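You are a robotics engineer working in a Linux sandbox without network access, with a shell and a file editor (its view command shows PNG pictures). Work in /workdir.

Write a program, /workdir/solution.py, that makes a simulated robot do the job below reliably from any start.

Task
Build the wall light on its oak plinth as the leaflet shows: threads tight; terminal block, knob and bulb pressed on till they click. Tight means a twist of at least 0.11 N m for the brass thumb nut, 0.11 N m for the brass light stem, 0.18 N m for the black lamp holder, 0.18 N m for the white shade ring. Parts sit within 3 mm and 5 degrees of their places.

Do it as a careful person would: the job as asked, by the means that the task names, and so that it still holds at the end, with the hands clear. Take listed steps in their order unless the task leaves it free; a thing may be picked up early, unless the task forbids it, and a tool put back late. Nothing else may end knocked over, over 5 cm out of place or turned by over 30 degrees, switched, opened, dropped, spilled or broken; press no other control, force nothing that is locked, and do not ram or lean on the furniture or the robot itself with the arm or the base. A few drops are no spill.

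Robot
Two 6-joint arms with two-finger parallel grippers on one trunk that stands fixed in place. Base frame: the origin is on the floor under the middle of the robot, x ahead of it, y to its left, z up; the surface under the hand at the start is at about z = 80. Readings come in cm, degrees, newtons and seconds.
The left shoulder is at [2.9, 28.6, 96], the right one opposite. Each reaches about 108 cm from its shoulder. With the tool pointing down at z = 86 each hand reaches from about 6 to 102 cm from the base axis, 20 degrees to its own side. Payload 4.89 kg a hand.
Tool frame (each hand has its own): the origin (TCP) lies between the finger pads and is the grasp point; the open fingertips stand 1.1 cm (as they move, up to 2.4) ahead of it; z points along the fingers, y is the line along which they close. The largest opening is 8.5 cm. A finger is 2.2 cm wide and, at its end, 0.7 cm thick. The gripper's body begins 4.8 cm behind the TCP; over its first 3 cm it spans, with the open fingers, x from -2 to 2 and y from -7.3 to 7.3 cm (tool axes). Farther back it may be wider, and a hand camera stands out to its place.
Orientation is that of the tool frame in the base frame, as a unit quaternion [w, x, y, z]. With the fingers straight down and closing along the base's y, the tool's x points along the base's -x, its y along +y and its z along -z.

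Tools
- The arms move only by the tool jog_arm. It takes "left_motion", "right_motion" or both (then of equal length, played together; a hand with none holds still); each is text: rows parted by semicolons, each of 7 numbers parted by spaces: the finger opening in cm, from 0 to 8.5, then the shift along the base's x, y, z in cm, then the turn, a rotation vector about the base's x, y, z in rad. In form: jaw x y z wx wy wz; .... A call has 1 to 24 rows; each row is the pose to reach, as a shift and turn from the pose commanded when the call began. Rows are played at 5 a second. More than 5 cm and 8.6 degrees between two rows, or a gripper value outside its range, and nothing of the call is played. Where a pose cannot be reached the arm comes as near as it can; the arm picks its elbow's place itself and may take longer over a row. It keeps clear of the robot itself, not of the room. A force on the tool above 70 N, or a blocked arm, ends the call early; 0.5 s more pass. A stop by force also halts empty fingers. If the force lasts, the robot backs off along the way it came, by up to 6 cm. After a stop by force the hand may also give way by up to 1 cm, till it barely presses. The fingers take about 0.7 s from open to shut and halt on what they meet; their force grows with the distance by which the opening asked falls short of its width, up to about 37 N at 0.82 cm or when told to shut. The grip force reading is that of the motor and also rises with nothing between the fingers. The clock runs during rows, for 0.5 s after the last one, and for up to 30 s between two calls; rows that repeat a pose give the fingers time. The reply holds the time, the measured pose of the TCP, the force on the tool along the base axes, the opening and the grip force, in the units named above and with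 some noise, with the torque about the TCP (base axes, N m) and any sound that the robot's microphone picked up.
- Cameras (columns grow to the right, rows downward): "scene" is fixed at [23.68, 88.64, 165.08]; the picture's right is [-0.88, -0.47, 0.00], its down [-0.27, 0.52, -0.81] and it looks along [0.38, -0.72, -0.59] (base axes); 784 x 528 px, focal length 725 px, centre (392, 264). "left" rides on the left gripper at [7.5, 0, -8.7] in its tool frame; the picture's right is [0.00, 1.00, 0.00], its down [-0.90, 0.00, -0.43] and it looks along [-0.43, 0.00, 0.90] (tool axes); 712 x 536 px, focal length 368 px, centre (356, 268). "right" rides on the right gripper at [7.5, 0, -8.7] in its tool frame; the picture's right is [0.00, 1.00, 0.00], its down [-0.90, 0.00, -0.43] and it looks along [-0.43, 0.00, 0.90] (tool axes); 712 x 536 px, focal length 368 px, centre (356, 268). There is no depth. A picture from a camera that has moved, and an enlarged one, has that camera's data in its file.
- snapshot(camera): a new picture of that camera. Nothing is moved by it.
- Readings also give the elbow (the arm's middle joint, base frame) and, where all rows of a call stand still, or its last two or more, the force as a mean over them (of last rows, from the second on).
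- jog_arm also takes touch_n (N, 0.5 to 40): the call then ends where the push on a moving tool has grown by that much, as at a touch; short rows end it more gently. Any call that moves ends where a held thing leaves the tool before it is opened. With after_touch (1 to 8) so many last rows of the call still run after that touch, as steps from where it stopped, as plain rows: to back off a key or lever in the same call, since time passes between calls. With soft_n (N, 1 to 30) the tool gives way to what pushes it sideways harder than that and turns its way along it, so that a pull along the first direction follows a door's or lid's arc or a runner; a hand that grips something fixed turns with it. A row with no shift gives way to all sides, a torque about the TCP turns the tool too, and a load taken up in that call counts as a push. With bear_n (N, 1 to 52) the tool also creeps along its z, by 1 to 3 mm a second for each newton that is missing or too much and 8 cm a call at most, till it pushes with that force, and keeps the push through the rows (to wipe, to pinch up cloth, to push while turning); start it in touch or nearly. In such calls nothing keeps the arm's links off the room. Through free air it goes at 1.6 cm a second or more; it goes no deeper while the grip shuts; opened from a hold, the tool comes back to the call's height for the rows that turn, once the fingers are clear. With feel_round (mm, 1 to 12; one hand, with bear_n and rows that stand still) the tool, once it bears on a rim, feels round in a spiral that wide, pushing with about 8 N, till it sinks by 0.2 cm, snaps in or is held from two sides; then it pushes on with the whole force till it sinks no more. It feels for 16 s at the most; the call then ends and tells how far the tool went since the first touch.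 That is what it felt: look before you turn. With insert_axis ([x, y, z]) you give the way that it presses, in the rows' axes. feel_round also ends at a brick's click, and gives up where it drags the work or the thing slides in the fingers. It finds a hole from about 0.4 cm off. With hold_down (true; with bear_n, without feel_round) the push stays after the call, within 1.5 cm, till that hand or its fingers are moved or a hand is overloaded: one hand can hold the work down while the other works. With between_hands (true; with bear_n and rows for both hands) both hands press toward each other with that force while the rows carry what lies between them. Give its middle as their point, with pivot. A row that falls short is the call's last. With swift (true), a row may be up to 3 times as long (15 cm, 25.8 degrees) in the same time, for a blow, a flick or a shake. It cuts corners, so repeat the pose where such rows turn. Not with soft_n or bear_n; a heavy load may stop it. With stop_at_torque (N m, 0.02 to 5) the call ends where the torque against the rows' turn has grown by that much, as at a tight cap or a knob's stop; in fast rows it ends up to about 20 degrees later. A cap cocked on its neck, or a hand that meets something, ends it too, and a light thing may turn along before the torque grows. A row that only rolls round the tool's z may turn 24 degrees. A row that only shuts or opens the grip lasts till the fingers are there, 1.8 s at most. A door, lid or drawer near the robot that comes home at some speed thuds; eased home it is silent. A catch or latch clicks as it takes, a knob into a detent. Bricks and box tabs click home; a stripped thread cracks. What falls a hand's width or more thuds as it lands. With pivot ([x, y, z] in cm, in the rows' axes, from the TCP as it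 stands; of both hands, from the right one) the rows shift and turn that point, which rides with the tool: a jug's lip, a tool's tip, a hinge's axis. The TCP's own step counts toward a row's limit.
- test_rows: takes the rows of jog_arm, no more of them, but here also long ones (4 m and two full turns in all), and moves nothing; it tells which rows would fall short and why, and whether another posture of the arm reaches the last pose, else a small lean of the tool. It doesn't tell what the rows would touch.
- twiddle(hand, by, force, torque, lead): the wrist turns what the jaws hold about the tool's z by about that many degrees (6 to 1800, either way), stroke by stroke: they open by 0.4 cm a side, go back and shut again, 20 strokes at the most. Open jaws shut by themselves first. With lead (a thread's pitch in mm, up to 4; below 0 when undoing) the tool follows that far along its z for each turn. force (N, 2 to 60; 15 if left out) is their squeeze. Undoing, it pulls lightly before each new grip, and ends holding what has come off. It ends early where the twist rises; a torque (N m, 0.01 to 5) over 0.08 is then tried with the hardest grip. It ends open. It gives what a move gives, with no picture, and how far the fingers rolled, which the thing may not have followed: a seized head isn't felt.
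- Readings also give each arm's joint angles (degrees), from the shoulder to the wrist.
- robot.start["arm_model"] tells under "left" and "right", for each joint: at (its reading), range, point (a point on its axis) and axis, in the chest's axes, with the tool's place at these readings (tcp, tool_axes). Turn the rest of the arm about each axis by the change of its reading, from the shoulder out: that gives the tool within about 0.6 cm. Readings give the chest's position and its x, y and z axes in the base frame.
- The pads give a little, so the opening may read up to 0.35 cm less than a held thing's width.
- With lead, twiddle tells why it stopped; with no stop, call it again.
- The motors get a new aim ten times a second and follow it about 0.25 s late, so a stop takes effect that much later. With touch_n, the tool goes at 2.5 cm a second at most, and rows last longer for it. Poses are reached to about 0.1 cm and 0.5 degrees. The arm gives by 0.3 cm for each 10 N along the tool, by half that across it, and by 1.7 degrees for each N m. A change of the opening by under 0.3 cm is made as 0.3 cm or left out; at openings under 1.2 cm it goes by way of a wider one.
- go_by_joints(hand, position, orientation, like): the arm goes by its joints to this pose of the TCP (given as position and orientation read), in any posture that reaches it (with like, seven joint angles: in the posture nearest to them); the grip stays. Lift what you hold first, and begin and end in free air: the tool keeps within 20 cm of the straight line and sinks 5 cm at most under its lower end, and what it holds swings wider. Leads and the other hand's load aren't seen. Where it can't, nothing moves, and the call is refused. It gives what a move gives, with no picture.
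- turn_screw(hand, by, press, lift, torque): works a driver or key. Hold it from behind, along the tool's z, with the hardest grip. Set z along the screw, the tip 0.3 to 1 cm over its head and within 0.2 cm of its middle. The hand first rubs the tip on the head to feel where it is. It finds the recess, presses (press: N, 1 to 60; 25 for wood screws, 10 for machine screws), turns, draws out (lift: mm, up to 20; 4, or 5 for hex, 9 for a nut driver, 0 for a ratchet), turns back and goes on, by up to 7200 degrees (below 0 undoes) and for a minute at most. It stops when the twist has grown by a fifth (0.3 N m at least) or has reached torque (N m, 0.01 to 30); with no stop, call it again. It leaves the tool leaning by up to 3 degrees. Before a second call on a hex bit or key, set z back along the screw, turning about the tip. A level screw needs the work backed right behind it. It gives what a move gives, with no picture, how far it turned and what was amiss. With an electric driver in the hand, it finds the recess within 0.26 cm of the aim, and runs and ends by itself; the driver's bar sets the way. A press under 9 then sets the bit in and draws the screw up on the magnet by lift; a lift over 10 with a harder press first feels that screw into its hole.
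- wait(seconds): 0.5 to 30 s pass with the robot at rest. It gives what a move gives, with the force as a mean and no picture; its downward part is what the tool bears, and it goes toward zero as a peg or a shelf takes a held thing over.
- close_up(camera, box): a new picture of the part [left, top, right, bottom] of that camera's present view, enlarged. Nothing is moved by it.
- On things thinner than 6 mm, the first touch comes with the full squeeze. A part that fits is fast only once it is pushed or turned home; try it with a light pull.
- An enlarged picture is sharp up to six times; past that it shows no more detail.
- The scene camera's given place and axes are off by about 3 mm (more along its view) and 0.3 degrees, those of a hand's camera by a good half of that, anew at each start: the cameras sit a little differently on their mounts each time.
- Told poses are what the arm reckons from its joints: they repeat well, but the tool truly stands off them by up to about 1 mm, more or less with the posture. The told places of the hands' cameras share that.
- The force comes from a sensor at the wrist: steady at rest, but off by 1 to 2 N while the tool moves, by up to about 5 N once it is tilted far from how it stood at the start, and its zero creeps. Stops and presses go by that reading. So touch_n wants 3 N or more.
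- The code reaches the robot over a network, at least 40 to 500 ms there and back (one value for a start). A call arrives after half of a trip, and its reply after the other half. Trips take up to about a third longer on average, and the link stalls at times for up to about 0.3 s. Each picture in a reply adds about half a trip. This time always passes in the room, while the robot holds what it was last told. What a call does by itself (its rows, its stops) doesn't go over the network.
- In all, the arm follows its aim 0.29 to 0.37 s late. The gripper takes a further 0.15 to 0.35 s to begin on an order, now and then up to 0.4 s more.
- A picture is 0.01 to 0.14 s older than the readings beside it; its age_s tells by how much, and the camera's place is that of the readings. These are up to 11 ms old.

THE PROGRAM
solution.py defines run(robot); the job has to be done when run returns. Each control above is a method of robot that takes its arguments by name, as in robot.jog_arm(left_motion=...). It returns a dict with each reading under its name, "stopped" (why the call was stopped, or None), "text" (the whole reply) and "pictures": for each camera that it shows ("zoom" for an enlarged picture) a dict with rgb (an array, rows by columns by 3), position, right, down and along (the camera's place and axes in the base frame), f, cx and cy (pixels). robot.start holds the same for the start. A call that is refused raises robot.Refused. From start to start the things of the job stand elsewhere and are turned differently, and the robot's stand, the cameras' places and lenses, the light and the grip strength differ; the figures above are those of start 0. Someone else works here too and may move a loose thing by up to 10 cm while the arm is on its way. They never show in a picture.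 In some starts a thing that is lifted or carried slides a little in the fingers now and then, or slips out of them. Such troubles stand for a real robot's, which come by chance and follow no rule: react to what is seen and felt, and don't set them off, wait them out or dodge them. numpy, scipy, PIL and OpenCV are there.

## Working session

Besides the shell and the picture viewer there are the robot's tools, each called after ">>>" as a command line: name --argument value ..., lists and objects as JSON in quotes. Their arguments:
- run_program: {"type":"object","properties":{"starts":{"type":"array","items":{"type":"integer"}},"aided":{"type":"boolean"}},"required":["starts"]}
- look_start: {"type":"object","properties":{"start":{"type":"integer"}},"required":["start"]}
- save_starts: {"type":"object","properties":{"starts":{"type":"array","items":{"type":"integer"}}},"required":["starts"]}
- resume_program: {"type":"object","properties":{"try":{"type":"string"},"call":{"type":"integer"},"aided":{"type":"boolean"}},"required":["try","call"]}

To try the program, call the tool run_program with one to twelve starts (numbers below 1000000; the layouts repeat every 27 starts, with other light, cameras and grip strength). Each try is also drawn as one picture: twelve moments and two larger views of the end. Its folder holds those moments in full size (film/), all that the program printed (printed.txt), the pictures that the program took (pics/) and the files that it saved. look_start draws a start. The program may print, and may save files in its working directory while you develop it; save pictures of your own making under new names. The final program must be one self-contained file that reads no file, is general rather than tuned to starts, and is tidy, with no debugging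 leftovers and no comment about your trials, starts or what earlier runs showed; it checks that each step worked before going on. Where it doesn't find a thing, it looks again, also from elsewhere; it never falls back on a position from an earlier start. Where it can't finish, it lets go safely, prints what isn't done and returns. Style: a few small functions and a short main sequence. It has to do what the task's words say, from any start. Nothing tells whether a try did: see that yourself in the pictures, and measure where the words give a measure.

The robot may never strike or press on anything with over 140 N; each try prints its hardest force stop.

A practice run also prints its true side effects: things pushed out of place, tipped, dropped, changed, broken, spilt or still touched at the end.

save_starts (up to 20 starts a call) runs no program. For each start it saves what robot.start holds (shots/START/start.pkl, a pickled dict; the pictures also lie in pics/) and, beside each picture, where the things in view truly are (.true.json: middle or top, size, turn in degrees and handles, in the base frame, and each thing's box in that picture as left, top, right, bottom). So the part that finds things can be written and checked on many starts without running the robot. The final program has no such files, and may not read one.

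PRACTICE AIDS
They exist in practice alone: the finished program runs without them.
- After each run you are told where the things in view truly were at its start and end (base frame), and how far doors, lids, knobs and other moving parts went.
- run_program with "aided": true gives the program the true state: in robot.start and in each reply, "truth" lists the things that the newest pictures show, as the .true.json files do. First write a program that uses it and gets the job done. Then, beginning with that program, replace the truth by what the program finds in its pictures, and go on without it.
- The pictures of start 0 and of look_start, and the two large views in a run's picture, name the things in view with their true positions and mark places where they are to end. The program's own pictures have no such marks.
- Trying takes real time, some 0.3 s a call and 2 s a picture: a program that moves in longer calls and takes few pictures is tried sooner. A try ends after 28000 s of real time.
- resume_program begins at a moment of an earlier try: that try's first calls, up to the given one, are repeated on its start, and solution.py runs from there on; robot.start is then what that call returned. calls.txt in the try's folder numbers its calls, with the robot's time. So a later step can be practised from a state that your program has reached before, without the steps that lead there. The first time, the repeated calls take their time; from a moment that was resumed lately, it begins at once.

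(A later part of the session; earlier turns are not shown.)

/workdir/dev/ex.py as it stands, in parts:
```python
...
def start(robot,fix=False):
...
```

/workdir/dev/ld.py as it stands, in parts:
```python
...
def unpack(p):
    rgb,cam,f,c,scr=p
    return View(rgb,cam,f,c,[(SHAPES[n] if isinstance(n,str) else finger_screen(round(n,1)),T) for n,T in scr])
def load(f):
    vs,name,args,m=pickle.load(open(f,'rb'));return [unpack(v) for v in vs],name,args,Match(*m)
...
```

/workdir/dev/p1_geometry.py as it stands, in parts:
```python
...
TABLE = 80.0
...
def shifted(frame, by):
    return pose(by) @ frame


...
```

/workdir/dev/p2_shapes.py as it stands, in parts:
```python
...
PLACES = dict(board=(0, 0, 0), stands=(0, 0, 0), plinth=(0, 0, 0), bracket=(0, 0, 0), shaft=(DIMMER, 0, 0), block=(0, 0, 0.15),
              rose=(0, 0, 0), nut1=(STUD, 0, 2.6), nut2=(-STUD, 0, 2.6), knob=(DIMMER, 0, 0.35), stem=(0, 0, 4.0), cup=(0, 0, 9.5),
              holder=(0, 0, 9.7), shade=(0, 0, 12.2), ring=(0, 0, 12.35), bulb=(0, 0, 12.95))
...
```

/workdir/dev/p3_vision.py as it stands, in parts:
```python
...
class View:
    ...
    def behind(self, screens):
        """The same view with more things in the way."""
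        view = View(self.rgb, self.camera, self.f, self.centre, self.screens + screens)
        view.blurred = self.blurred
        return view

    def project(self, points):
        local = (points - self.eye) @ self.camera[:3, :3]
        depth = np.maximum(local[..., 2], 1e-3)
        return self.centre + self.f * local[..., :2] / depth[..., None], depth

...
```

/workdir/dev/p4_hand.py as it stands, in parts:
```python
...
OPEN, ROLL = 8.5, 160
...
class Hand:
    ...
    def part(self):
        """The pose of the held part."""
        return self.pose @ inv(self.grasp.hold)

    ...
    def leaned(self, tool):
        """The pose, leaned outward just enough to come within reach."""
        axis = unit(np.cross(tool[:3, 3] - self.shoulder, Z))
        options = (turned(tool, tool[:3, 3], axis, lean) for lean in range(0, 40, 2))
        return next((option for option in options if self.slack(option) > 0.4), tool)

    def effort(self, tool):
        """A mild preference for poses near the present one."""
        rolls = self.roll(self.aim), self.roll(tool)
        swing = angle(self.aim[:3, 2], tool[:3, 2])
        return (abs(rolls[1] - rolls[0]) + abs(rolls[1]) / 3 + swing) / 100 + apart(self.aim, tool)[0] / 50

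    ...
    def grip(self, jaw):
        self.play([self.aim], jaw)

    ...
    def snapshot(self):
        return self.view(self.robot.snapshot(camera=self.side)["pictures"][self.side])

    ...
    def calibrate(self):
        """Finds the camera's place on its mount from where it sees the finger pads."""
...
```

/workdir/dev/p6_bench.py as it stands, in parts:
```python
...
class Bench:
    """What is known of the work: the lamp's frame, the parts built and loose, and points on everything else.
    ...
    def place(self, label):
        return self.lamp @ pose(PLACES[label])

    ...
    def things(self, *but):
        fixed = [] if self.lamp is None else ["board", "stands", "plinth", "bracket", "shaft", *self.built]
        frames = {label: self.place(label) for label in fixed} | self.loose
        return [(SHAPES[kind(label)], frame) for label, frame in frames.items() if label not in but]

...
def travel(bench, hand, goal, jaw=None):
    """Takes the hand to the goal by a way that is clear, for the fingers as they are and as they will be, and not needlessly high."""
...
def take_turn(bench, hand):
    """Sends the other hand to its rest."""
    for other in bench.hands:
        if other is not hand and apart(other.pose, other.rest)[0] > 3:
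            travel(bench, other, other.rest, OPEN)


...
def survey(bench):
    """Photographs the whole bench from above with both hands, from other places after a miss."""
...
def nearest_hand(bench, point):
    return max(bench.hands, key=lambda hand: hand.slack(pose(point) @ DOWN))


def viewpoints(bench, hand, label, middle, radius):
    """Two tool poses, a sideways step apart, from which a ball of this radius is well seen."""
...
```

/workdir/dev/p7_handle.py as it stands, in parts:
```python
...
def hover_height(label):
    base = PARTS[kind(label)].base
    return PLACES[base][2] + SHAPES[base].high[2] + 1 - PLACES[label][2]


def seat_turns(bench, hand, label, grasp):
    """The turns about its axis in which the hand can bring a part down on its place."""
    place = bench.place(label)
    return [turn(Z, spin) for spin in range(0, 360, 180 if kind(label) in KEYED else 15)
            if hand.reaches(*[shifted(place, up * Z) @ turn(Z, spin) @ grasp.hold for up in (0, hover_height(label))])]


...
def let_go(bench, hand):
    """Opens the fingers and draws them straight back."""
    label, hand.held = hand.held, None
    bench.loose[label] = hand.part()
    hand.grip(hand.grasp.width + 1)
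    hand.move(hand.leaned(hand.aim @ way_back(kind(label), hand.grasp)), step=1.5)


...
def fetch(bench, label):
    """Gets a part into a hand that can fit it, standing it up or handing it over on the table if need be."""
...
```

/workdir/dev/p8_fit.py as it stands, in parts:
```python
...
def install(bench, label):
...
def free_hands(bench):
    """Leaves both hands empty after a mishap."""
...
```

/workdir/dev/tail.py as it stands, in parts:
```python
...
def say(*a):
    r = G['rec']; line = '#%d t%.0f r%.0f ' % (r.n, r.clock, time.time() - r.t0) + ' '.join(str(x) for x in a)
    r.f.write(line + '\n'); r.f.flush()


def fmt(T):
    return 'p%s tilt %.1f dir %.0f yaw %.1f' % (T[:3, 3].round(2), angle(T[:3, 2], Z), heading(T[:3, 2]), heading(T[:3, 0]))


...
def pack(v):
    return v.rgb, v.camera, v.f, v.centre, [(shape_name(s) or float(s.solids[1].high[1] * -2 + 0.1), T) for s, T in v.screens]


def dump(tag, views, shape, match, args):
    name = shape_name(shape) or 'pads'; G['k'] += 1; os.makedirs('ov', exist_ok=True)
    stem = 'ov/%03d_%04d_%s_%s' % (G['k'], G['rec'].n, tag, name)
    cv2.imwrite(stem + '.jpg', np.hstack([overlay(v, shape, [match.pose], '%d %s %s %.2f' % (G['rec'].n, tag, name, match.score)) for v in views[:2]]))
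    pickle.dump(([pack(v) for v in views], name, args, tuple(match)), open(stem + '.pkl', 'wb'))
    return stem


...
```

```bash
cd /workdir; python3 -m pyflakes solution.py 2>&1 | head
```

```text
python3.13: No module named pyflakes
```

```bash
cd /workdir; for d in 016_start176 019_start191 019_start197 019_start211 020_start218 020_start234 021_start247 021_start254; do echo == $d; grep -n "lamp p" runs/$d/log.txt | head -1 | cut -c1-120; grep -B3 "left the tool" runs/$d/log.txt | grep -v "^--" | cut -c1-230; done
```

```text
== 016_start176
26:#36 t45 r110 lamp p[85.96 -2.53 83.1 ] tilt 0.0 dir 0 yaw 89.9 clutter 27171
  #228 t453 (2s) l n1 [0.00 0.00 0.00 0.00 0.00 0.00 0.00]  -> p[76.91, 25.29, 83.89] tilt0.3 j6 3 gap1.59 g41 F[0.9, -0.6, 0.5] M[0.1, 0.11, 0.03]  left joints allow a turn about the tool's z of: [170.0, -170.0]
  #229 t455 (3s) l n5 [0.00 0.00 0.00 3.60 0.00 0.00 0.00]  -> p[76.94, 25.3, 87.48] tilt0.3 j6 3 gap1.59 g42 F[0.7, -0.7, -0.4] M[0.09, 0.08, 0.04]  left joints allow a turn about the tool's z of: [170.0, -170.0]
#229 t455 r899 > set_down left
  #230 t458 (6s) l n12 [0.00 -13.88 -14.54 -2.50 0.00 0.00 -0.35]  -> p[63.03, 10.71, 85.02] tilt0.1 j6 -3 gap0.00 g34 F[0.7, 0.0, 0.3] M[0.01, 0.07, 0.05] stopped in row 12 (left hand): the held thing left the tool; the commanded
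  #266 t527 (3s) r n9 [3.20 -1.74 -2.72 0.05 -0.15 -0.23 0.90]  -> p[70.03, 10.67, 85.3] tilt15.0 j6 -50 gap3.16 g0 F[-0.2, 0.0, 0.7] M[-0.01, 0.02, 0.02]  right joints allow a turn about the tool's z of: [220.0, -120.0] hardest p
  #267 t529 (2s) r n6 [3.20 0.56 -0.07 -2.12 0.00 0.00 0.00] {'touch_n': 6} -> p[70.57, 10.55, 83.22] tilt15.0 j6 -50 gap3.16 g0 F[-1.4, 0.2, 1.4] M[-0.04, -0.13, 0.02]  right joints allow a turn about the tool's z of: [220.0, -12
  #268 t531 (2s) r n1 [0.00 0.00 0.00 0.00 0.00 0.00 0.00]  -> p[70.54, 10.56, 83.23] tilt15.0 j6 -50 gap1.43 g42 F[-2.9, 0.1, 1.5] M[-0.01, -0.07, 0.04]  right joints allow a turn about the tool's z of: [220.0, -120.0] hardest pr
  #269 t532 (2s) r n5 [0.00 -0.59 0.19 3.07 -0.01 0.00 0.00]  -> p[70.13, 10.7, 85.55] tilt15.3 j6 -50 gap0.00 g34 F[-0.8, -0.3, 1.1] M[0.04, -0.06, 0.02] stopped in row 3 (right hand): the held thing left the tool; the commanded 
#296 t582 r1069 grasp right incline -90 width 1.6 shallow True open 3.2 direct False
  #297 t586 (4s) r n10 [3.20 -1.88 -2.97 -0.51 -0.14 -0.24 1.03]  -> p[69.6, 10.67, 85.3] tilt14.9 j6 -58 gap3.24 g0 F[-0.4, -0.3, 1.1] M[0.04, -0.01, 0.02]  right joints allow a turn about the tool's z of: [230.0, -110.0] hardest
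  #298 t588 (1s) r n6 [3.20 0.57 -0.01 -2.12 0.00 0.00 0.00] {'touch_n': 6} -> p[70.15, 10.66, 83.22] tilt14.9 j6 -58 gap3.24 g0 F[-1.6, 0.1, 1.0] M[-0.02, -0.19, 0.02]  right joints allow a turn about the tool's z of: [230.0, -11
  #299 t590 (3s) r n1 [0.00 0.00 0.00 0.00 0.00 0.00 0.00]  -> p[70.12, 10.73, 83.75] tilt15.2 j6 -58 gap0.00 g31 F[-0.1, 0.0, 2.2] M[0.0, 0.05, 0.01] stopped in row 1 (right hand): the held thing left the tool; the commanded pose
#311 t610 r1102 grasp right incline -90 width 1.6 shallow True open 3.2 direct False
  #312 t615 (4s) r n14 [3.20 -1.56 -3.06 -0.68 -0.14 -0.24 1.06]  -> p[69.79, 10.63, 85.33] tilt15.1 j6 -59 gap3.16 g0 F[-0.9, -0.1, 1.8] M[0.0, -0.05, 0.03]  right joints allow a turn about the tool's z of: [230.0, -110.0] hardes
  #313 t617 (2s) r n6 [3.20 0.57 0.00 -2.12 0.00 0.00 0.00] {'touch_n': 6} -> p[70.38, 10.6, 83.26] tilt15.1 j6 -60 gap3.16 g0 F[-1.2, 0.3, 2.0] M[-0.07, -0.09, 0.0]  right joints allow a turn about the tool's z of: [230.0, -110.0
  #314 t619 (3s) r n1 [0.00 0.00 0.00 0.00 0.00 0.00 0.00]  -> p[70.34, 10.64, 83.78] tilt15.4 j6 -60 gap0.00 g34 F[-0.6, -0.1, 1.6] M[0.0, -0.06, 0.01] stopped in row 1 (right hand): the held thing left the tool; the commanded po
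== 019_start191
26:#54 t64 r119 lamp p[80.98  2.33 83.1 ] tilt 0.0 dir 0 yaw 89.8 clutter 31365
  #91 t145 (4s) l n1 [0.00 0.00 0.00 0.00 0.00 0.00 0.00]  -> p[89.48, 21.12, 86.1] tilt0.2 j6 29 gap2.37 g29 F[-0.1, 0.2, 1.0] M[-0.04, 0.01, 0.01]  left joints allow a turn about the tool's z of: [200.0, -140.0]
  #92 t148 (4s) l n6 [0.00 0.00 0.00 4.70 0.00 0.00 0.00]  -> p[89.49, 21.13, 90.75] tilt0.1 j6 29 gap2.37 g29 F[0.4, 0.3, -1.3] M[-0.03, 0.05, -0.04]  left joints allow a turn about the tool's z of: [200.0, -140.0]
#92 t148 r235 > aim_at_place left
  #94 t150 (3s) l n6 [0.00 -1.63 -14.78 4.31 -0.02 -0.03 0.11]  -> p[87.86, 6.56, 95.06] tilt2.0 j6 45 gap0.00 g23 F[0.3, 0.8, 0.8] M[-0.1, 0.05, -0.02] stopped in row 5 (left hand): the held thing left the tool; the commanded pos
== 019_start197
26:#54 t54 r109 lamp p[86.06 -7.65 83.1 ] tilt 0.0 dir 0 yaw 90.0 clutter 24713
  #354 t596 (2s) r n3 [3.40 -1.25 -2.68 0.20 0.00 0.00 -0.00]  -> p[56.96, 2.32, 90.56] tilt0.3 j6 30 gap3.37 g0 F[-0.7, -0.5, -0.3] M[0.07, -0.09, -0.01]  right joints allow a turn about the tool's z of: [140.0, -200.0]
  #355 t599 (4s) r n12 [3.40 0.00 0.00 -5.37 0.00 0.00 0.00] {'touch_n': 6} -> p[56.96, 2.3, 85.16] tilt0.3 j6 30 gap3.37 g0 F[-1.2, -0.8, -0.3] M[0.12, -0.15, 0.0]  right joints allow a turn about the tool's z of: [140.0, -200.0]
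  #356 t601 (2s) r n1 [0.00 0.00 0.00 0.00 0.00 0.00 0.00]  -> p[56.96, 2.3, 85.16] tilt0.4 j6 30 gap1.81 g36 F[-1.5, -0.4, -0.2] M[0.04, -0.16, 0.0]  right joints allow a turn about the tool's z of: [140.0, -200.0]
  #357 t602 (3s) r n7 [0.00 0.00 0.00 6.37 0.00 0.00 0.00]  -> p[56.94, 2.27, 91.58] tilt0.3 j6 30 gap0.00 g29 F[-0.7, -0.4, 0.1] M[0.05, -0.09, -0.02] stopped in row 7 (right hand): the held thing left the tool; the commanded pos
== 019_start211
26:#54 t50 r114 lamp p[85.99  7.46 83.1 ] tilt 0.0 dir 0 yaw 89.9 clutter 29983
  #318 t508 (2s) l n3 [3.40 -1.23 -2.69 0.22 0.00 0.00 -0.00]  -> p[56.97, 3.71, 90.57] tilt0.1 j6 25 gap3.40 g0 F[-0.3, -0.4, 0.4] M[0.04, -0.03, -0.02]  left joints allow a turn about the tool's z of: [200.0, -150.0]
  #319 t511 (3s) l n12 [3.40 0.00 0.00 -5.37 0.00 0.00 0.00] {'touch_n': 6} -> p[57.04, 3.7, 85.16] tilt0.1 j6 25 gap3.40 g0 F[-0.3, -0.4, 1.0] M[0.04, -0.05, -0.02]  left joints allow a turn about the tool's z of: [200.0, -150.0]
  #320 t513 (2s) l n1 [0.00 0.00 0.00 0.00 0.00 0.00 0.00]  -> p[57.04, 3.7, 85.18] tilt0.1 j6 25 gap1.81 g33 F[-0.3, -0.5, 1.0] M[0.04, -0.06, -0.02]  left joints allow a turn about the tool's z of: [200.0, -150.0]
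  #321 t514 (2s) l n7 [0.00 -0.07 0.06 6.41 0.00 0.00 -0.00]  -> p[56.91, 3.77, 90.99] tilt0.3 j6 24 gap0.00 g26 F[-0.2, 0.0, -0.4] M[0.01, -0.02, -0.01] stopped in row 5 (left hand): the held thing left the tool; the commanded po
  #484 t789 (1s) r n5 [2.05 -1.71 -10.12 -5.51 0.11 -0.01 -0.26]  -> p[88.44, -23.89, 87.76] tilt6.7 j6 17 gap2.00 g0 F[-0.8, -0.5, 1.3] M[0.02, -0.07, -0.02]  right joints allow a turn about the tool's z of: [150.0, -190.0]
  #485 t791 (2s) r n7 [2.05 0.08 0.31 -2.80 0.00 0.00 0.00] {'touch_n': 6} -> p[88.54, -23.59, 85.0] tilt6.7 j6 17 gap2.00 g0 F[-1.1, -0.1, 0.6] M[-0.03, -0.14, -0.02]  right joints allow a turn about the tool's z of: [150.0, -190
  #486 t793 (2s) r n1 [0.00 0.00 0.00 0.00 0.00 0.00 0.00]  -> p[88.54, -23.57, 85.02] tilt6.7 j6 17 gap0.24 g28 F[-0.8, 0.7, 1.0] M[-0.02, -0.12, 0.04]  right joints allow a turn about the tool's z of: [150.0, -190.0]
  #487 t794 (2s) r n5 [0.00 -0.08 -0.31 3.80 0.00 0.00 0.00]  -> p[88.48, -23.86, 88.83] tilt6.7 j6 17 gap0.00 g26 F[-1.0, -0.5, 0.2] M[0.03, -0.11, -0.05] stopped in row 5 (right hand): the held thing left the tool; the commanded
== 020_start218
26:#54 t66 r137 lamp p[81.01  2.42 83.1 ] tilt 0.0 dir 0 yaw 89.9 clutter 28891
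  #268 t415 (3s) l n9 [4.00 -0.25 -2.71 -2.78 0.00 0.00 0.96]  -> p[57.96, 7.15, 88.82] tilt0.4 j6 76 gap4.00 g0 F[-0.5, 0.5, 0.1] M[-0.08, -0.05, 0.02]  left joints allow a turn about the tool's z of: [250.0, -90.0]
  #269 t418 (3s) l n9 [4.00 0.00 0.00 -3.70 0.00 0.00 0.00] {'touch_n': 6} -> p[57.96, 7.15, 85.16] tilt0.3 j6 76 gap4.00 g0 F[-0.5, 0.3, 0.1] M[-0.03, -0.06, 0.03]  left joints allow a turn about the tool's z of: [250.0, -90.0]
  #270 t419 (2s) l n1 [0.00 0.00 0.00 0.00 0.00 0.00 0.00]  -> p[57.96, 7.15, 85.17] tilt0.3 j6 76 gap2.36 g34 F[-0.3, 0.2, 0.1] M[-0.06, -0.14, 0.02]  left joints allow a turn about the tool's z of: [250.0, -90.0]
  #271 t421 (3s) l n6 [0.00 0.00 0.00 4.70 0.00 0.00 0.00]  -> p[57.96, 7.19, 89.87] tilt0.4 j6 76 gap0.00 g26 F[-0.5, 0.4, -0.8] M[-0.05, -0.08, 0.0] stopped in row 6 (left hand): the held thing left the tool; the commanded pose 
== 020_start234
26:#54 t47 r108 lamp p[85.96  2.62 83.1 ] tilt 0.0 dir 0 yaw 90.0 clutter 27512
  #90 t117 (3s) l n1 [0.00 0.00 0.00 0.00 0.00 0.00 0.00]  -> p[83.52, 17.9, 86.07] tilt0.3 j6 35 gap2.35 g30 F[-1.5, 0.1, 2.0] M[0.02, -0.15, 0.0]  left joints allow a turn about the tool's z of: [210.0, -140.0]
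  #91 t119 (4s) l n6 [0.00 0.00 0.00 4.70 0.00 0.00 0.00]  -> p[83.5, 17.91, 90.75] tilt0.1 j6 35 gap2.35 g30 F[-0.7, 0.5, -1.3] M[-0.07, -0.09, -0.01]  left joints allow a turn about the tool's z of: [210.0, -140.0]
#91 t119 r228 > aim_at_place left
  #93 t122 (2s) l n16 [0.00 9.06 -16.83 4.28 0.10 -0.29 -1.52]  -> p[84.35, 16.4, 95.1] tilt1.5 j6 28 gap0.00 g23 F[-0.1, 0.4, 0.7] M[-0.06, 0.0, 0.0] stopped in row 4 (left hand): the held thing left the tool; the commanded pose 
== 021_start247
26:#54 t48 r106 lamp p[81.04 -7.48 83.1 ] tilt 0.0 dir 0 yaw 90.1 clutter 27876
  #108 t148 (2s) r n3 [4.00 1.19 -2.47 -3.16 0.00 0.00 0.09]  -> p[58.02, 2.14, 88.86] tilt0.3 j6 -6 gap3.95 g0 F[-0.4, 0.4, 0.2] M[-0.09, -0.05, 0.02]  right joints allow a turn about the tool's z of: [180.0, -170.0]
  #109 t150 (3s) r n9 [4.00 0.00 0.00 -3.70 0.00 0.00 0.00] {'touch_n': 6} -> p[58.03, 2.17, 85.24] tilt0.3 j6 -6 gap3.95 g0 F[-0.1, 0.2, 0.2] M[-0.05, -0.01, 0.01]  right joints allow a turn about the tool's z of: [180.0, -170.0]
  #110 t152 (3s) r n1 [0.00 0.00 0.00 0.00 0.00 0.00 0.00]  -> p[58.04, 2.17, 85.16] tilt0.3 j6 -6 gap2.35 g41 F[-0.5, -0.3, 1.2] M[0.02, 0.04, 0.04]  right joints allow a turn about the tool's z of: [180.0, -170.0]
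  #111 t153 (2s) r n6 [0.00 0.00 0.00 4.70 0.00 0.00 0.00]  -> p[58.0, 2.16, 89.87] tilt0.3 j6 -6 gap0.00 g32 F[-0.3, -0.1, -0.6] M[-0.01, -0.03, 0.0] stopped in row 6 (right hand): the held thing left the tool; the commanded pose
== 021_start254
26:#54 t51 r113 lamp p[81.14 12.41 83.1 ] tilt 0.0 dir 0 yaw 89.8 clutter 29709
  #185 t302 (2s) l n1 [0.00 0.00 0.00 0.00 0.00 0.00 0.00]  -> p[59.18, 39.3, 83.01] tilt0.5 j6 -12 gap1.56 g42 F[0.3, -0.7, 0.4] M[0.1, 0.02, 0.01]  left joints allow a turn about the tool's z of: [160.0, -180.0]
  #186 t303 (3s) l n5 [0.00 -0.01 0.04 3.60 0.01 -0.00 0.00]  -> p[59.13, 39.37, 86.6] tilt0.3 j6 -11 gap1.56 g42 F[0.4, -0.1, -0.4] M[0.03, 0.06, -0.02]  left joints allow a turn about the tool's z of: [160.0, -180.0]
#186 t303 r597 > aim_at_place left
  #188 t306 (2s) l n12 [0.00 24.07 -34.49 7.51 -0.00 0.00 -1.05]  -> p[69.0, 25.28, 89.62] tilt0.2 j6 -21 gap0.00 g33 F[0.0, -0.1, 0.0] M[0.01, 0.01, -0.02] stopped in row 5 (left hand): the held thing left the tool; the commanded
```

```bash
cd /workdir; sed -n 120,200p dev/tail.py; cat dev/build.py; cat dev/ed.py; cat dev/x_fold.py | head -30; cat dev/t_lamp.py; cat dev/ld.py
```

```text
fit, identify = wrap_fit(fit), wrap_identify(identify)
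for _n in 'complete survey note_scene find_again examine best_grasp pick set_down aim_at_place lower press screw tighten let_go verify free_hands'.split():
    globals()[_n] = wrap_log(globals()[_n])
_run = run


def run(robot):
    G['rec'] = Rec(robot)
    try: _run(G['rec'])
    except Exception:
        say(traceback.format_exc()); print(traceback.format_exc()[-1500:])
    say('end')
import sys,re,glob
src=''
for f in sorted(glob.glob('/workdir/dev/p[0-9]_*.py')):
    t=re.sub(r'^from p\d_\w+ import \*\n','',open(f).read(),flags=re.M)
    src+=('\n\n' if src else '')+t
if len(sys.argv)>1:
    src+='\n\n'+open('/workdir/dev/tail.py').read()
    for extra in sys.argv[2:]: src+='\n\n'+open('/workdir/dev/'+extra).read()
open('/workdir/solution.py','w').write(src);compile(src,'solution.py','exec');print(src.count('\n'),'lines')
def sub(f,a,b,n=1):
    import glob
    f=glob.glob('/workdir/dev/%s*.py'%f)[0]
    s=open(f).read(); assert s.count(a)>=1,(f,a); open(f,'w').write(s.replace(a,b) if n==0 else s.replace(a,b,n))
def redef(f,name,text):
    """replace a top-level function (or insert before another with name='<other')"""
    import glob,re
    f=glob.glob('/workdir/dev/%s*.py'%f)[0];s=open(f).read();ins=name[0]=='<';name=name.lstrip('<')
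    m=re.search(r'^def %s\(.*?(?=^\S|\Z)'%name,s,flags=re.M|re.S);assert m,name
    body=text.strip('\n')+'\n' if text else '';tail='\n\n' if text and (m.end()<len(s) or ins) else ''
    open(f,'w').write(s[:m.start()]+body+tail+s[m.start() if ins else m.end():])
def rows_of(hand, poses, jaw):
    rows = [[jaw, *(p[:3, 3] - hand.aim[:3, 3]), *Rotation.from_matrix(p[:3, :3] @ hand.aim[:3, :3].T).as_rotvec()] for p in poses]
    return "; ".join(" ".join(f"{value:.4f}" for value in row) for row in rows)


def _run(robot):
    bench = Bench(robot); h = bench.hands[1]; l = bench.hands[0]
    l.move(pose((35, 55, 120)) @ DOWN)
    home = pose((60, -28.3, 122)) @ DOWN
    h.move(home)
    for roll in range(-150, 181, 30):
        h.move(home @ turn(Z, min(roll, 165)))
        for sg in (-1, 1):
            w = carry(h.aim, -24.2 * Z)
            ps = [turned(h.aim, w, X, sg * a) for a in range(5, 91, 5)]
            say('roll', roll, 'fold' if sg < 0 else 'unfold', robot.test_rows(right_motion=rows_of(h, ps, 8.5))['text'][:330].replace('\n', ' | '))
    R = np.array([[0.26, -0.64, 0.72], [-0.22, -0.77, -0.6], [0.94, 0., -0.34]]); R = Rotation.from_matrix(R).as_matrix()
    h.move(pose((60, 5, 112)) @ DOWN, 2.6)
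    h.move(pose((61.5, 12, 108), R)); h.move(pose((59.76, 13.51, 108), R))
    G_ = pose(h.aim[:3, 3] + [6.54, -4.10, 2.55], Rotation.from_rotvec([1.39, -.13, -1.66]).as_matrix() @ R)
    ps = h.line(h.aim, G_)
    for jaw in (2.6, 8.5):
        say('test', jaw, robot.test_rows(right_motion=rows_of(h, ps[:24], jaw))['text'][:600].replace('\n', ' | '))
    for p in ps[:6]:
        r = robot.jog_arm(right_motion=rows_of(h, [p], 8.5)); h.read(r, p)
        say(r['right_joint angles'], r['right_position'], r['stopped'], r['clock'])
from ld import *
from sv import Dummy
fs=[f for f in sorted(glob.glob('../runs/*/survey[0-9]*.pkl')) if int(re.search(r'survey(\d+)',f)[1])>100]
seen=set()
for f in fs:
    d=f.rsplit('/',1)[0]; n=int(re.search(r'survey(\d+)',f)[1])
    sts=[s for s in sorted(glob.glob(d+'/state*.pkl')) if int(s[-8:-4])<=n]
    if not sts: continue
    st=pickle.load(open(sts[-1],'rb')); lamp,built=st[:2]
    if lamp is None or (d,len(built)) in seen: continue
    seen.add((d,len(built)))
    views=[unpack(v) for v in pickle.load(open(f,'rb'))]
    b=Bench(Dummy()); b.lamp=lamp
    sp=spots(views,'plinth')[:3]
    ms=[rough_match(views,'plinth',p) for p,_ in sp]
    try: note_lamp(b,views); r=(inv(lamp)@b.lamp); print(f,len(views),built[-1:],r[:2,3].round(2),round(heading(r[:3,0]),1),[(round(c,2),round(m.score,2)) for (p,c),m in zip(sp,ms)])
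    except Mishap as e: print(f,built[-1:],e,[(p[:2],round(c,2),round(m.score,2)) for (p,c),m in zip(sp,ms)],lamp[:2,3])
from p8_fit import *
import pickle,glob,sys,time,re
from mont import mont
def unpack(p):
    rgb,cam,f,c,scr=p
    return View(rgb,cam,f,c,[(SHAPES[n] if isinstance(n,str) else finger_screen(round(n,1)),T) for n,T in scr])
def load(f):
    vs,name,args,m=pickle.load(open(f,'rb'));return [unpack(v) for v in vs],name,args,Match(*m)
src=open('/workdir/dev/tail.py').read();exec(src[src.index('def fmt'):src.index('def pack')])
```

```bash
cd /workdir; ls runs/022_start267 runs/022_start267/film | head -60; grep "> complete" runs/022_start267/log.txt; du -sh runs; df -h /workdir | tail -1
```

```text
runs/022_start267:
calls.txt
film
film.png
log.txt
ov
pics
printed.txt
solution.py
state0002.pkl
state0080.pkl
state0103.pkl
state0174.pkl
state0245.pkl
state0269.pkl
state0338.pkl
state0361.pkl
state0415.pkl
state0441.pkl
state0509.pkl
survey54.pkl

runs/022_start267/film:
00_0s.png
01_39s.png
02_78s.png
03_117s.png
04_163s.png
05_235s.png
06_293s.png
07_409s.png
08_560s.png
09_732s.png
10_812s.png
11_916s.png
#2 t0 r3 > complete block
#80 t106 r210 > complete rose
#103 t140 r273 > complete nut1
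#174 t276 r557 > complete nut2
#245 t413 r848 > complete knob
#269 t447 r912 > complete stem
#338 t575 r1141 > complete cup
#361 t607 r1200 > complete holder
#415 t709 r1398 > complete shade
#441 t749 r1488 > complete ring
#509 t869 r1763 > complete bulb
9.9G	runs
/dev/vda        252G   12G   70G  15% /
```

```bash
cd /workdir; cat > dev/x_drop.py <<'EOF'
def drop_over(bench, hand, rng):
    label = hand.held
    spin = min(seat_turns(bench, hand, label, hand.grasp), key=lambda s: hand.effort(bench.place(label) @ s @ hand.grasp.hold))
    t, r = rng.uniform(0, 2 * np.pi), rng.uniform(1, 6)
    up = max(hover_height(label) + 1.5, 6.5 - PLACES[label][2])
    tool = hand.leaned(shifted(bench.place(label) @ spin @ hand.grasp.hold, [r * np.cos(t), r * np.sin(t), up]))
    travel(bench, hand, tool)
    say('DROP', label, fmt(hand.part()))
    hand.held = None
    hand.grip(hand.grasp.width + 1.5)
    hand.held = label


def _run(robot):
    bench = Bench(robot); rng = np.random.default_rng(int(robot.start['pictures']['left']['rgb'].sum()))
    for hand in bench.hands: hand.calibrate()
    survey(bench)
    for label in 'block', 'rose', 'nut1', 'knob', 'stem', 'cup', 'holder', 'nut2':
        try:
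            if label == 'rose':
                install(bench, label); continue
            hand = fetch(bench, label)
            if label == 'block':
                tool = hand.leaned(shifted(bench.place('knob') @ hand.grasp.hold, [rng.uniform(-5, 5), 0, 7])); travel(bench, hand, tool)
                hand.held = None; hand.grip(3.5); hand.held = label
            else: drop_over(bench, hand, rng)
            let_go(bench, hand)
            middle = np.r_[bench.loose[label][:2, 3], TABLE + 2]
            hand, views = nearest_hand(bench, middle), []
            take_turn(bench, hand)
            for tool in viewpoints(bench, hand, label, middle, 20):
                travel(bench, hand, tool, OPEN)
                views.append(hand.snapshot().behind(bench.things(label, "board")))
            pickle.dump(([pack(v) for v in views], label, bench.lamp, bench.built, bench.loose), open('drop_%s.pkl' % label, 'wb'))
            del bench.loose[label]
        except Mishap as e:
            print(label, e); free_hands(bench)
    take_turn(bench, None)
EOF
python3 dev/build.py dev x_drop.py
```

```text
1492 lines
```

>>> run_program --starts '[256,258,259,267]'

```text
start 256: the program ran to its end; ended at 340 s after 261 calls; force stops 0; side effects: wl stem on the floor; picture: runs/023_start256/film.png
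truly, at the start (base frame, cm): brass cover rose middle [87.7, 23.7, 83.4], turned -114.0 degrees; brass gallery cup middle [73.1, 19.5, 81.5], turned -70.0 degrees; green enamel shade middle [85.5, -16.5, 82.4], turned -90.0 degrees; lever terminal block middle [66.5, 23.6, 81.4], turned 0.0 degrees; brass thumb nut middle [69.2, 11.3, 81.7], turned -44.0 degrees; brass thumb nut middle [69.3, 35.7, 81.7], turned -145.0 degrees; black dimmer knob middle [68.6, -7.2, 81.7], turned 56.0 degrees; brass light stem middle [80.6, 33.4, 81.8], turned -135.0 degrees; black lamp holder middle [56.8, -3.1, 82.2], turned -128.0 degrees; white shade ring middle [59.3, -19.7, 80.6], turned 145.0 degrees; opal globe bulb middle [71.5, -15.2, 84.1], turned -90.0 degrees; oak moulding middle [72.0, -39.0, 84.0], turned -90.0 degrees; drill driver chuck middle [88.7, 46.0, 100.7], turned to -0.0 degrees (shut 0.0, open 360.0); green block battery middle [79.0, -33.0, 80.8], turned -90.0 degrees; smoke detector test button middle [84.8, -38.0, 83.4], slid to -0.0 (shut 0.0, open 0.4); oak light plinth middle [81.0, 5.0, 83.9], turned -90.0 degrees
truly, at the end (base frame, cm): brass cover rose middle [81.1, 7.5, 85.6], turned -90.0 degrees; brass gallery cup middle [83.6, 10.2, 86.3], turned -93.0 degrees; green enamel shade middle [85.5, -16.5, 82.4], turned -90.0 degrees; lever terminal block middle [85.1, -1.3, 83.8], turned -91.0 degrees; brass thumb nut middle [75.8, 16.3, 81.7], turned 35.0 degrees; brass thumb nut middle [78.8, 7.2, 86.5], turned -165.0 degrees; black dimmer knob middle [82.7, -1.3, 84.5], turned -7.0 degrees; brass light stem middle [29.0, 2.4, 0.9], turned -5.0 degrees; black lamp holder middle [83.1, 3.8, 87.9], turned -115.0 degrees; white shade ring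 middle [59.3, -19.7, 80.6], turned 145.0 degrees; opal globe bulb middle [71.5, -15.2, 84.1], turned -90.0 degrees
truly, parts that move: drill driver chuck turns from 0 (shut) to 360 (open) degrees: -0 at the start, -0 to -0 on the way, -0 at the end; smoke detector test button slides from 0 (shut) to 4 (open) mm: -0 at the start, -0 to -0 on the way, -0 at the end; drill driver direction switch slides from 0 (shut) to 8 (open) mm: 0 at the start, 0 to 0 on the way, 0 at the end; drill driver battery release button slides from 0 (shut) to 4 (open) mm: -0 at the start, -0 to -0 on the way, -0 at the end; arbor press ram slides from 0 (shut) to 40 (open) mm: -0 at the start, -0 to -0 on the way, -0 at the end; glue gun trigger slides from 0 (shut) to 12 (open) mm: -0 at the start, -0 to -0 on the way, -0 at the end; glue gun switch turns from -8 (shut) to 8 (open) degrees: -8 at the start, -8 to -8 on the way, -8 at the end; arbor press lever turns from 0 (shut) to 100 (open) degrees: -0 at the start, -0 to -0 on the way, -0 at the end

start 258: the program ran to its end; ended at 348 s after 272 calls; force stops 0; side effects: none; picture: runs/023_start258/film.png
truly, at the start (base frame, cm): brass cover rose middle [88.9, 32.0, 83.4], turned 82.0 degrees; brass gallery cup middle [67.3, 29.3, 81.5], turned -71.0 degrees; green enamel shade middle [87.6, -13.2, 82.4], turned 78.0 degrees; lever terminal block middle [68.8, 17.2, 81.6], turned 22.0 degrees; brass thumb nut middle [82.8, 43.3, 80.8], turned -2.0 degrees; brass thumb nut middle [65.2, 36.7, 80.8], turned -94.0 degrees; black dimmer knob middle [56.4, 5.6, 80.8], turned 77.0 degrees; brass light stem middle [68.2, 22.6, 81.8], turned -64.0 degrees; black lamp holder middle [67.5, -1.8,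 83.1], turned 51.0 degrees; white shade ring middle [71.6, -19.8, 81.5], turned -44.0 degrees; opal globe bulb middle [57.5, -11.4, 81.9], turned -135.0 degrees; drill driver chuck middle [88.7, 51.0, 100.7], turned to -0.0 degrees (shut 0.0, open 360.0); drill driver trigger middle [98.2, 51.0, 95.9], slid to -0.0 (shut 0.0, open 0.8); drill driver middle [99.5, 51.0, 94.4], turned 90.0 degrees; blue crew t-shirt middle [84.0, 66.3, 84.5], its own corners (two of the hem, then the upper outer ends) [[73.2, 65.5, 80.8], [85.0, 66.9, 80.1], [73.6, 59.8, 80.1], [76.7, 72.3, 80.1]], the middle of its top edge [96.7, 63.1, 80.3], 11% lying open
truly, at the end (base frame, cm): brass cover rose middle [81.1, 12.5, 85.6], turned 90.0 degrees; brass gallery cup middle [76.7, 14.3, 86.3], turned -101.0 degrees; green enamel shade middle [87.6, -13.2, 82.4], turned 78.0 degrees; lever terminal block middle [91.3, 4.1, 81.6], turned -150.0 degrees; brass thumb nut middle [79.9, 17.2, 86.5], turned -6.0 degrees; brass thumb nut middle [85.2, 7.0, 83.9], turned -145.0 degrees; black dimmer knob middle [77.2, 6.5, 83.9], turned 66.0 degrees; brass light stem middle [69.0, -6.6, 81.8], turned -113.0 degrees; black lamp holder middle [96.9, 3.2, 82.0], turned -166.0 degrees; white shade ring middle [71.6, -19.8, 81.5], turned -44.0 degrees; opal globe bulb middle [57.5, -11.4, 81.9], turned -135.0 degrees
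truly, parts that move: drill driver chuck turns from 0 (shut) to 360 (open) degrees: -0 at the start, -0 to -0 on the way, -0 at the end; drill driver trigger slides from 0 (shut) to 8 (open) mm: -0 at the start, -0 to -0 on the way, -0 at the end; drill driver direction switch slides from 0 (shut) to 8 (open) mm: 0 at the start, 0 to 0 on the way, 0 at the end; drill driver battery release button slides from 0 (shut) to 4 (open) mm: -0 at the start, -0 to -0 on the way, -0 at the end; glue gun trigger slides from 0 (shut) to 12 (open) mm: -0 at the start, -0 to -0 on the way, -0 at the end; arbor press ram slides from 0 (shut) to 40 (open) mm: -0 at the start, -0 to -0 on the way, -0 at the end; smoke detector test button slides from 0 (shut) to 4 (open) mm: -0 at the start, -0 to -0 on the way, -0 at the end; glue gun switch turns from -8 (shut) to 8 (open) degrees: -8 at the start, -8 to -8 on the way, -8 at the end

start 259: the program ran to its end; ended at 326 s after 233 calls; force stops 0; side effects: none; picture: runs/023_start259/film.png
truly, at the start (base frame, cm): brass cover rose middle [81.5, 18.5, 83.4], turned -90.0 degrees; brass gallery cup middle [62.6, 17.6, 81.5], turned -150.0 degrees; green enamel shade middle [80.5, -21.5, 82.4], turned -90.0 degrees; lever terminal block middle [78.2, 33.4, 80.7], turned 35.0 degrees; brass thumb nut middle [66.2, 9.8, 81.7], turned 96.0 degrees; brass thumb nut middle [63.9, 34.2, 80.8], turned 157.0 degrees; black dimmer knob middle [63.0, -5.5, 81.7], turned 8.0 degrees; brass light stem middle [67.9, 28.2, 81.8], turned 138.0 degrees; black lamp holder middle [54.1, -11.3, 82.2], turned -133.0 degrees; white shade ring middle [64.3, -34.1, 80.6], turned 103.0 degrees; opal globe bulb middle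 [66.5, -20.2, 84.1], turned -90.0 degrees; oak moulding middle [67.0, -44.0, 84.0], turned -90.0 degrees; green block battery middle [74.0, -38.0, 80.8], turned -90.0 degrees; oak light plinth middle [76.0, 0.0, 83.9], turned -90.0 degrees; drill driver chuck middle [83.7, 41.0, 100.7], turned to -0.0 degrees (shut 0.0, open 360.0); smoke detector test button middle [79.8, -43.0, 83.4], slid to -0.0 (shut 0.0, open 0.4)
truly, at the end (base frame, cm): brass cover rose middle [76.0, 2.4, 85.6], turned -90.0 degrees; brass gallery cup middle [80.2, -2.5, 85.2], turned -102.0 degrees; green enamel shade middle [80.5, -21.5, 82.4], turned -90.0 degrees; lever terminal block middle [88.3, -6.3, 81.6], turned -180.0 degrees; brass thumb nut middle [80.2, 7.6, 83.9], turned 97.0 degrees; brass thumb nut middle [74.7, -0.3, 86.5], turned 124.0 degrees; black dimmer knob middle [72.5, -4.2, 83.9], turned 5.0 degrees; brass light stem middle [71.5, 23.3, 81.8], turned 45.0 degrees; black lamp holder middle [77.4, 18.2, 82.8], turned -175.0 degrees; white shade ring middle [64.3, -34.1, 80.6], turned 103.0 degrees; opal globe bulb middle [66.5, -20.2, 84.1], turned -90.0 degrees; glue gun switch middle [75.0, -62.0, 94.9], turned to -8.0 degrees (shut -8.0, open 8.0); oak moulding middle [67.0, -44.0, 84.0], turned -90.0 degrees
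truly, parts that move: drill driver chuck turns from 0 (shut) to 360 (open) degrees: -0 at the start, -0 to -0 on the way, -0 at the end; smoke detector test button slides from 0 (shut) to 4 (open) mm: -0 at the start, -0 to -0 on the way, -0 at the end; glue gun switch turns from -8 (shut) to 8 (open) degrees: -8 at the start, -8 to -8 on the way, -8 at the end; drill driver trigger slides from 0 (shut) to 8 (open) mm: -0 at the start, -0 to -0 on the way, -0 at the end; drill driver direction switch slides from 0 (shut) to 8 (open) mm: 0 at the start, 0 to 0 on the way, 0 at the end; arbor press ram slides from 0 (shut) to 40 (open) mm: -0 at the start, -0 to -0 on the way, -0 at the end; arbor press lever turns from 0 (shut) to 100 (open) degrees: -0 at the start, -0 to -0 on the way, -0 at the end; fluted dowel slides from 0 (shut) to 25 (open) mm: 0 at the start, 0 to 0 on the way, 0 at the end
stem it is not where it was seen

start 267: the program ran to its end; ended at 375 s after 267 calls; force stops 0; side effects: none; picture: runs/023_start267/film.png
truly, at the start (base frame, cm): brass cover rose middle [89.3, 18.6, 83.4], turned 54.0 degrees; brass gallery cup middle [77.0, 33.9, 80.6], turned -39.0 degrees; green enamel shade middle [85.5, -21.5, 82.4], turned -90.0 degrees; lever terminal block middle [66.5, 19.7, 81.4], turned -162.0 degrees; brass thumb nut middle [75.4, 13.6, 81.7], turned -84.0 degrees; brass thumb nut middle [69.0, 25.1, 81.7], turned 81.0 degrees; black dimmer knob middle [64.3, 2.4, 80.8], turned 5.0 degrees; brass light stem middle [85.4, 30.1, 81.8], turned 19.0 degrees; black lamp holder middle [59.6, -7.1, 82.2], turned 82.0 degrees; white shade ring middle [68.9, -33.2, 80.6], turned 24.0 degrees; opal globe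 bulb middle [62.4, -19.9, 81.9], turned 119.0 degrees; oak moulding middle [72.0, -44.0, 84.0], turned -90.0 degrees; green block battery middle [79.0, -38.0, 80.8], turned -90.0 degrees; smoke detector test button middle [84.8, -43.0, 83.4], slid to -0.0 (shut 0.0, open 0.4); drill driver chuck middle [88.7, 41.0, 100.7], turned to -0.0 degrees (shut 0.0, open 360.0); smoke detector middle [87.0, -43.0, 81.5], turned -90.0 degrees
truly, at the end (base frame, cm): brass cover rose middle [81.0, 2.4, 85.6], turned 90.0 degrees; brass gallery cup middle [77.4, 10.1, 82.9], turned -92.0 degrees; green enamel shade middle [85.5, -21.5, 82.4], turned -90.0 degrees; lever terminal block middle [78.1, -8.0, 83.8], turned 90.0 degrees; brass thumb nut middle [76.7, 3.8, 86.5], turned -85.0 degrees; brass thumb nut middle [86.1, -3.9, 83.9], turned 45.0 degrees; black dimmer knob middle [91.8, -10.9, 82.3], turned 109.0 degrees; brass light stem middle [43.6, 0.9, 80.9], turned 3.0 degrees; black lamp holder middle [97.2, 15.5, 82.4], turned 89.0 degrees; white shade ring middle [68.9, -33.2, 80.6], turned 24.0 degrees; opal globe bulb middle [62.4, -19.9, 81.9], turned 119.0 degrees
truly, parts that move: smoke detector test button slides from 0 (shut) to 4 (open) mm: -0 at the start, -0 to -0 on the way, -0 at the end; drill driver chuck turns from 0 (shut) to 360 (open) degrees: -0 at the start, -0 to -0 on the way, -0 at the end; drill driver trigger slides from 0 (shut) to 8 (open) mm: -0 at the start, -0 to -0 on the way, -0 at the end; drill driver direction switch slides from 0 (shut) to 8 (open) mm: 0 at the start, 0 to 0 on the way, 0 at the end; arbor press lever turns from 0 (shut) to 100 (open) degrees: -0 at the start, -0 to -0 on the way, -0 at the end; arbor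 press ram slides from 0 (shut) to 40 (open) mm: -0 at the start, -0 to -0 on the way, -0 at the end; glue gun trigger slides from 0 (shut) to 12 (open) mm: -0 at the start, -0 to -0 on the way, -0 at the end; glue gun switch turns from -8 (shut) to 8 (open) degrees: -8 at the start, -8 to -8 on the way, -8 at the end
```

```bash
cd /workdir/dev; cat > t_drop0.py <<'EOF'
from ld import *
ims=[]
for f in sorted(glob.glob('../runs/023_*/drop_nut2.pkl')):
    vs,label,lamp,built,loose=pickle.load(open(f,'rb')); v=unpack(vs[0])
    c=v.project(lamp[:3,3])[0].round().astype(int)
    im=np.pad(v.rgb,((150,150),(150,150),(0,0)))[c[1]:c[1]+300,c[0]:c[0]+300]
    ims.append(cv2.resize(im[:,:,::-1],(600,600),interpolation=cv2.INTER_CUBIC))
cv2.imwrite('/tmp/a.png',np.vstack([np.hstack(ims[:2]),np.hstack(ims[2:])]))
EOF
PYTHONPATH=.:$PYTHONPATH python3 t_drop0.py
```

```text
(no output)
```

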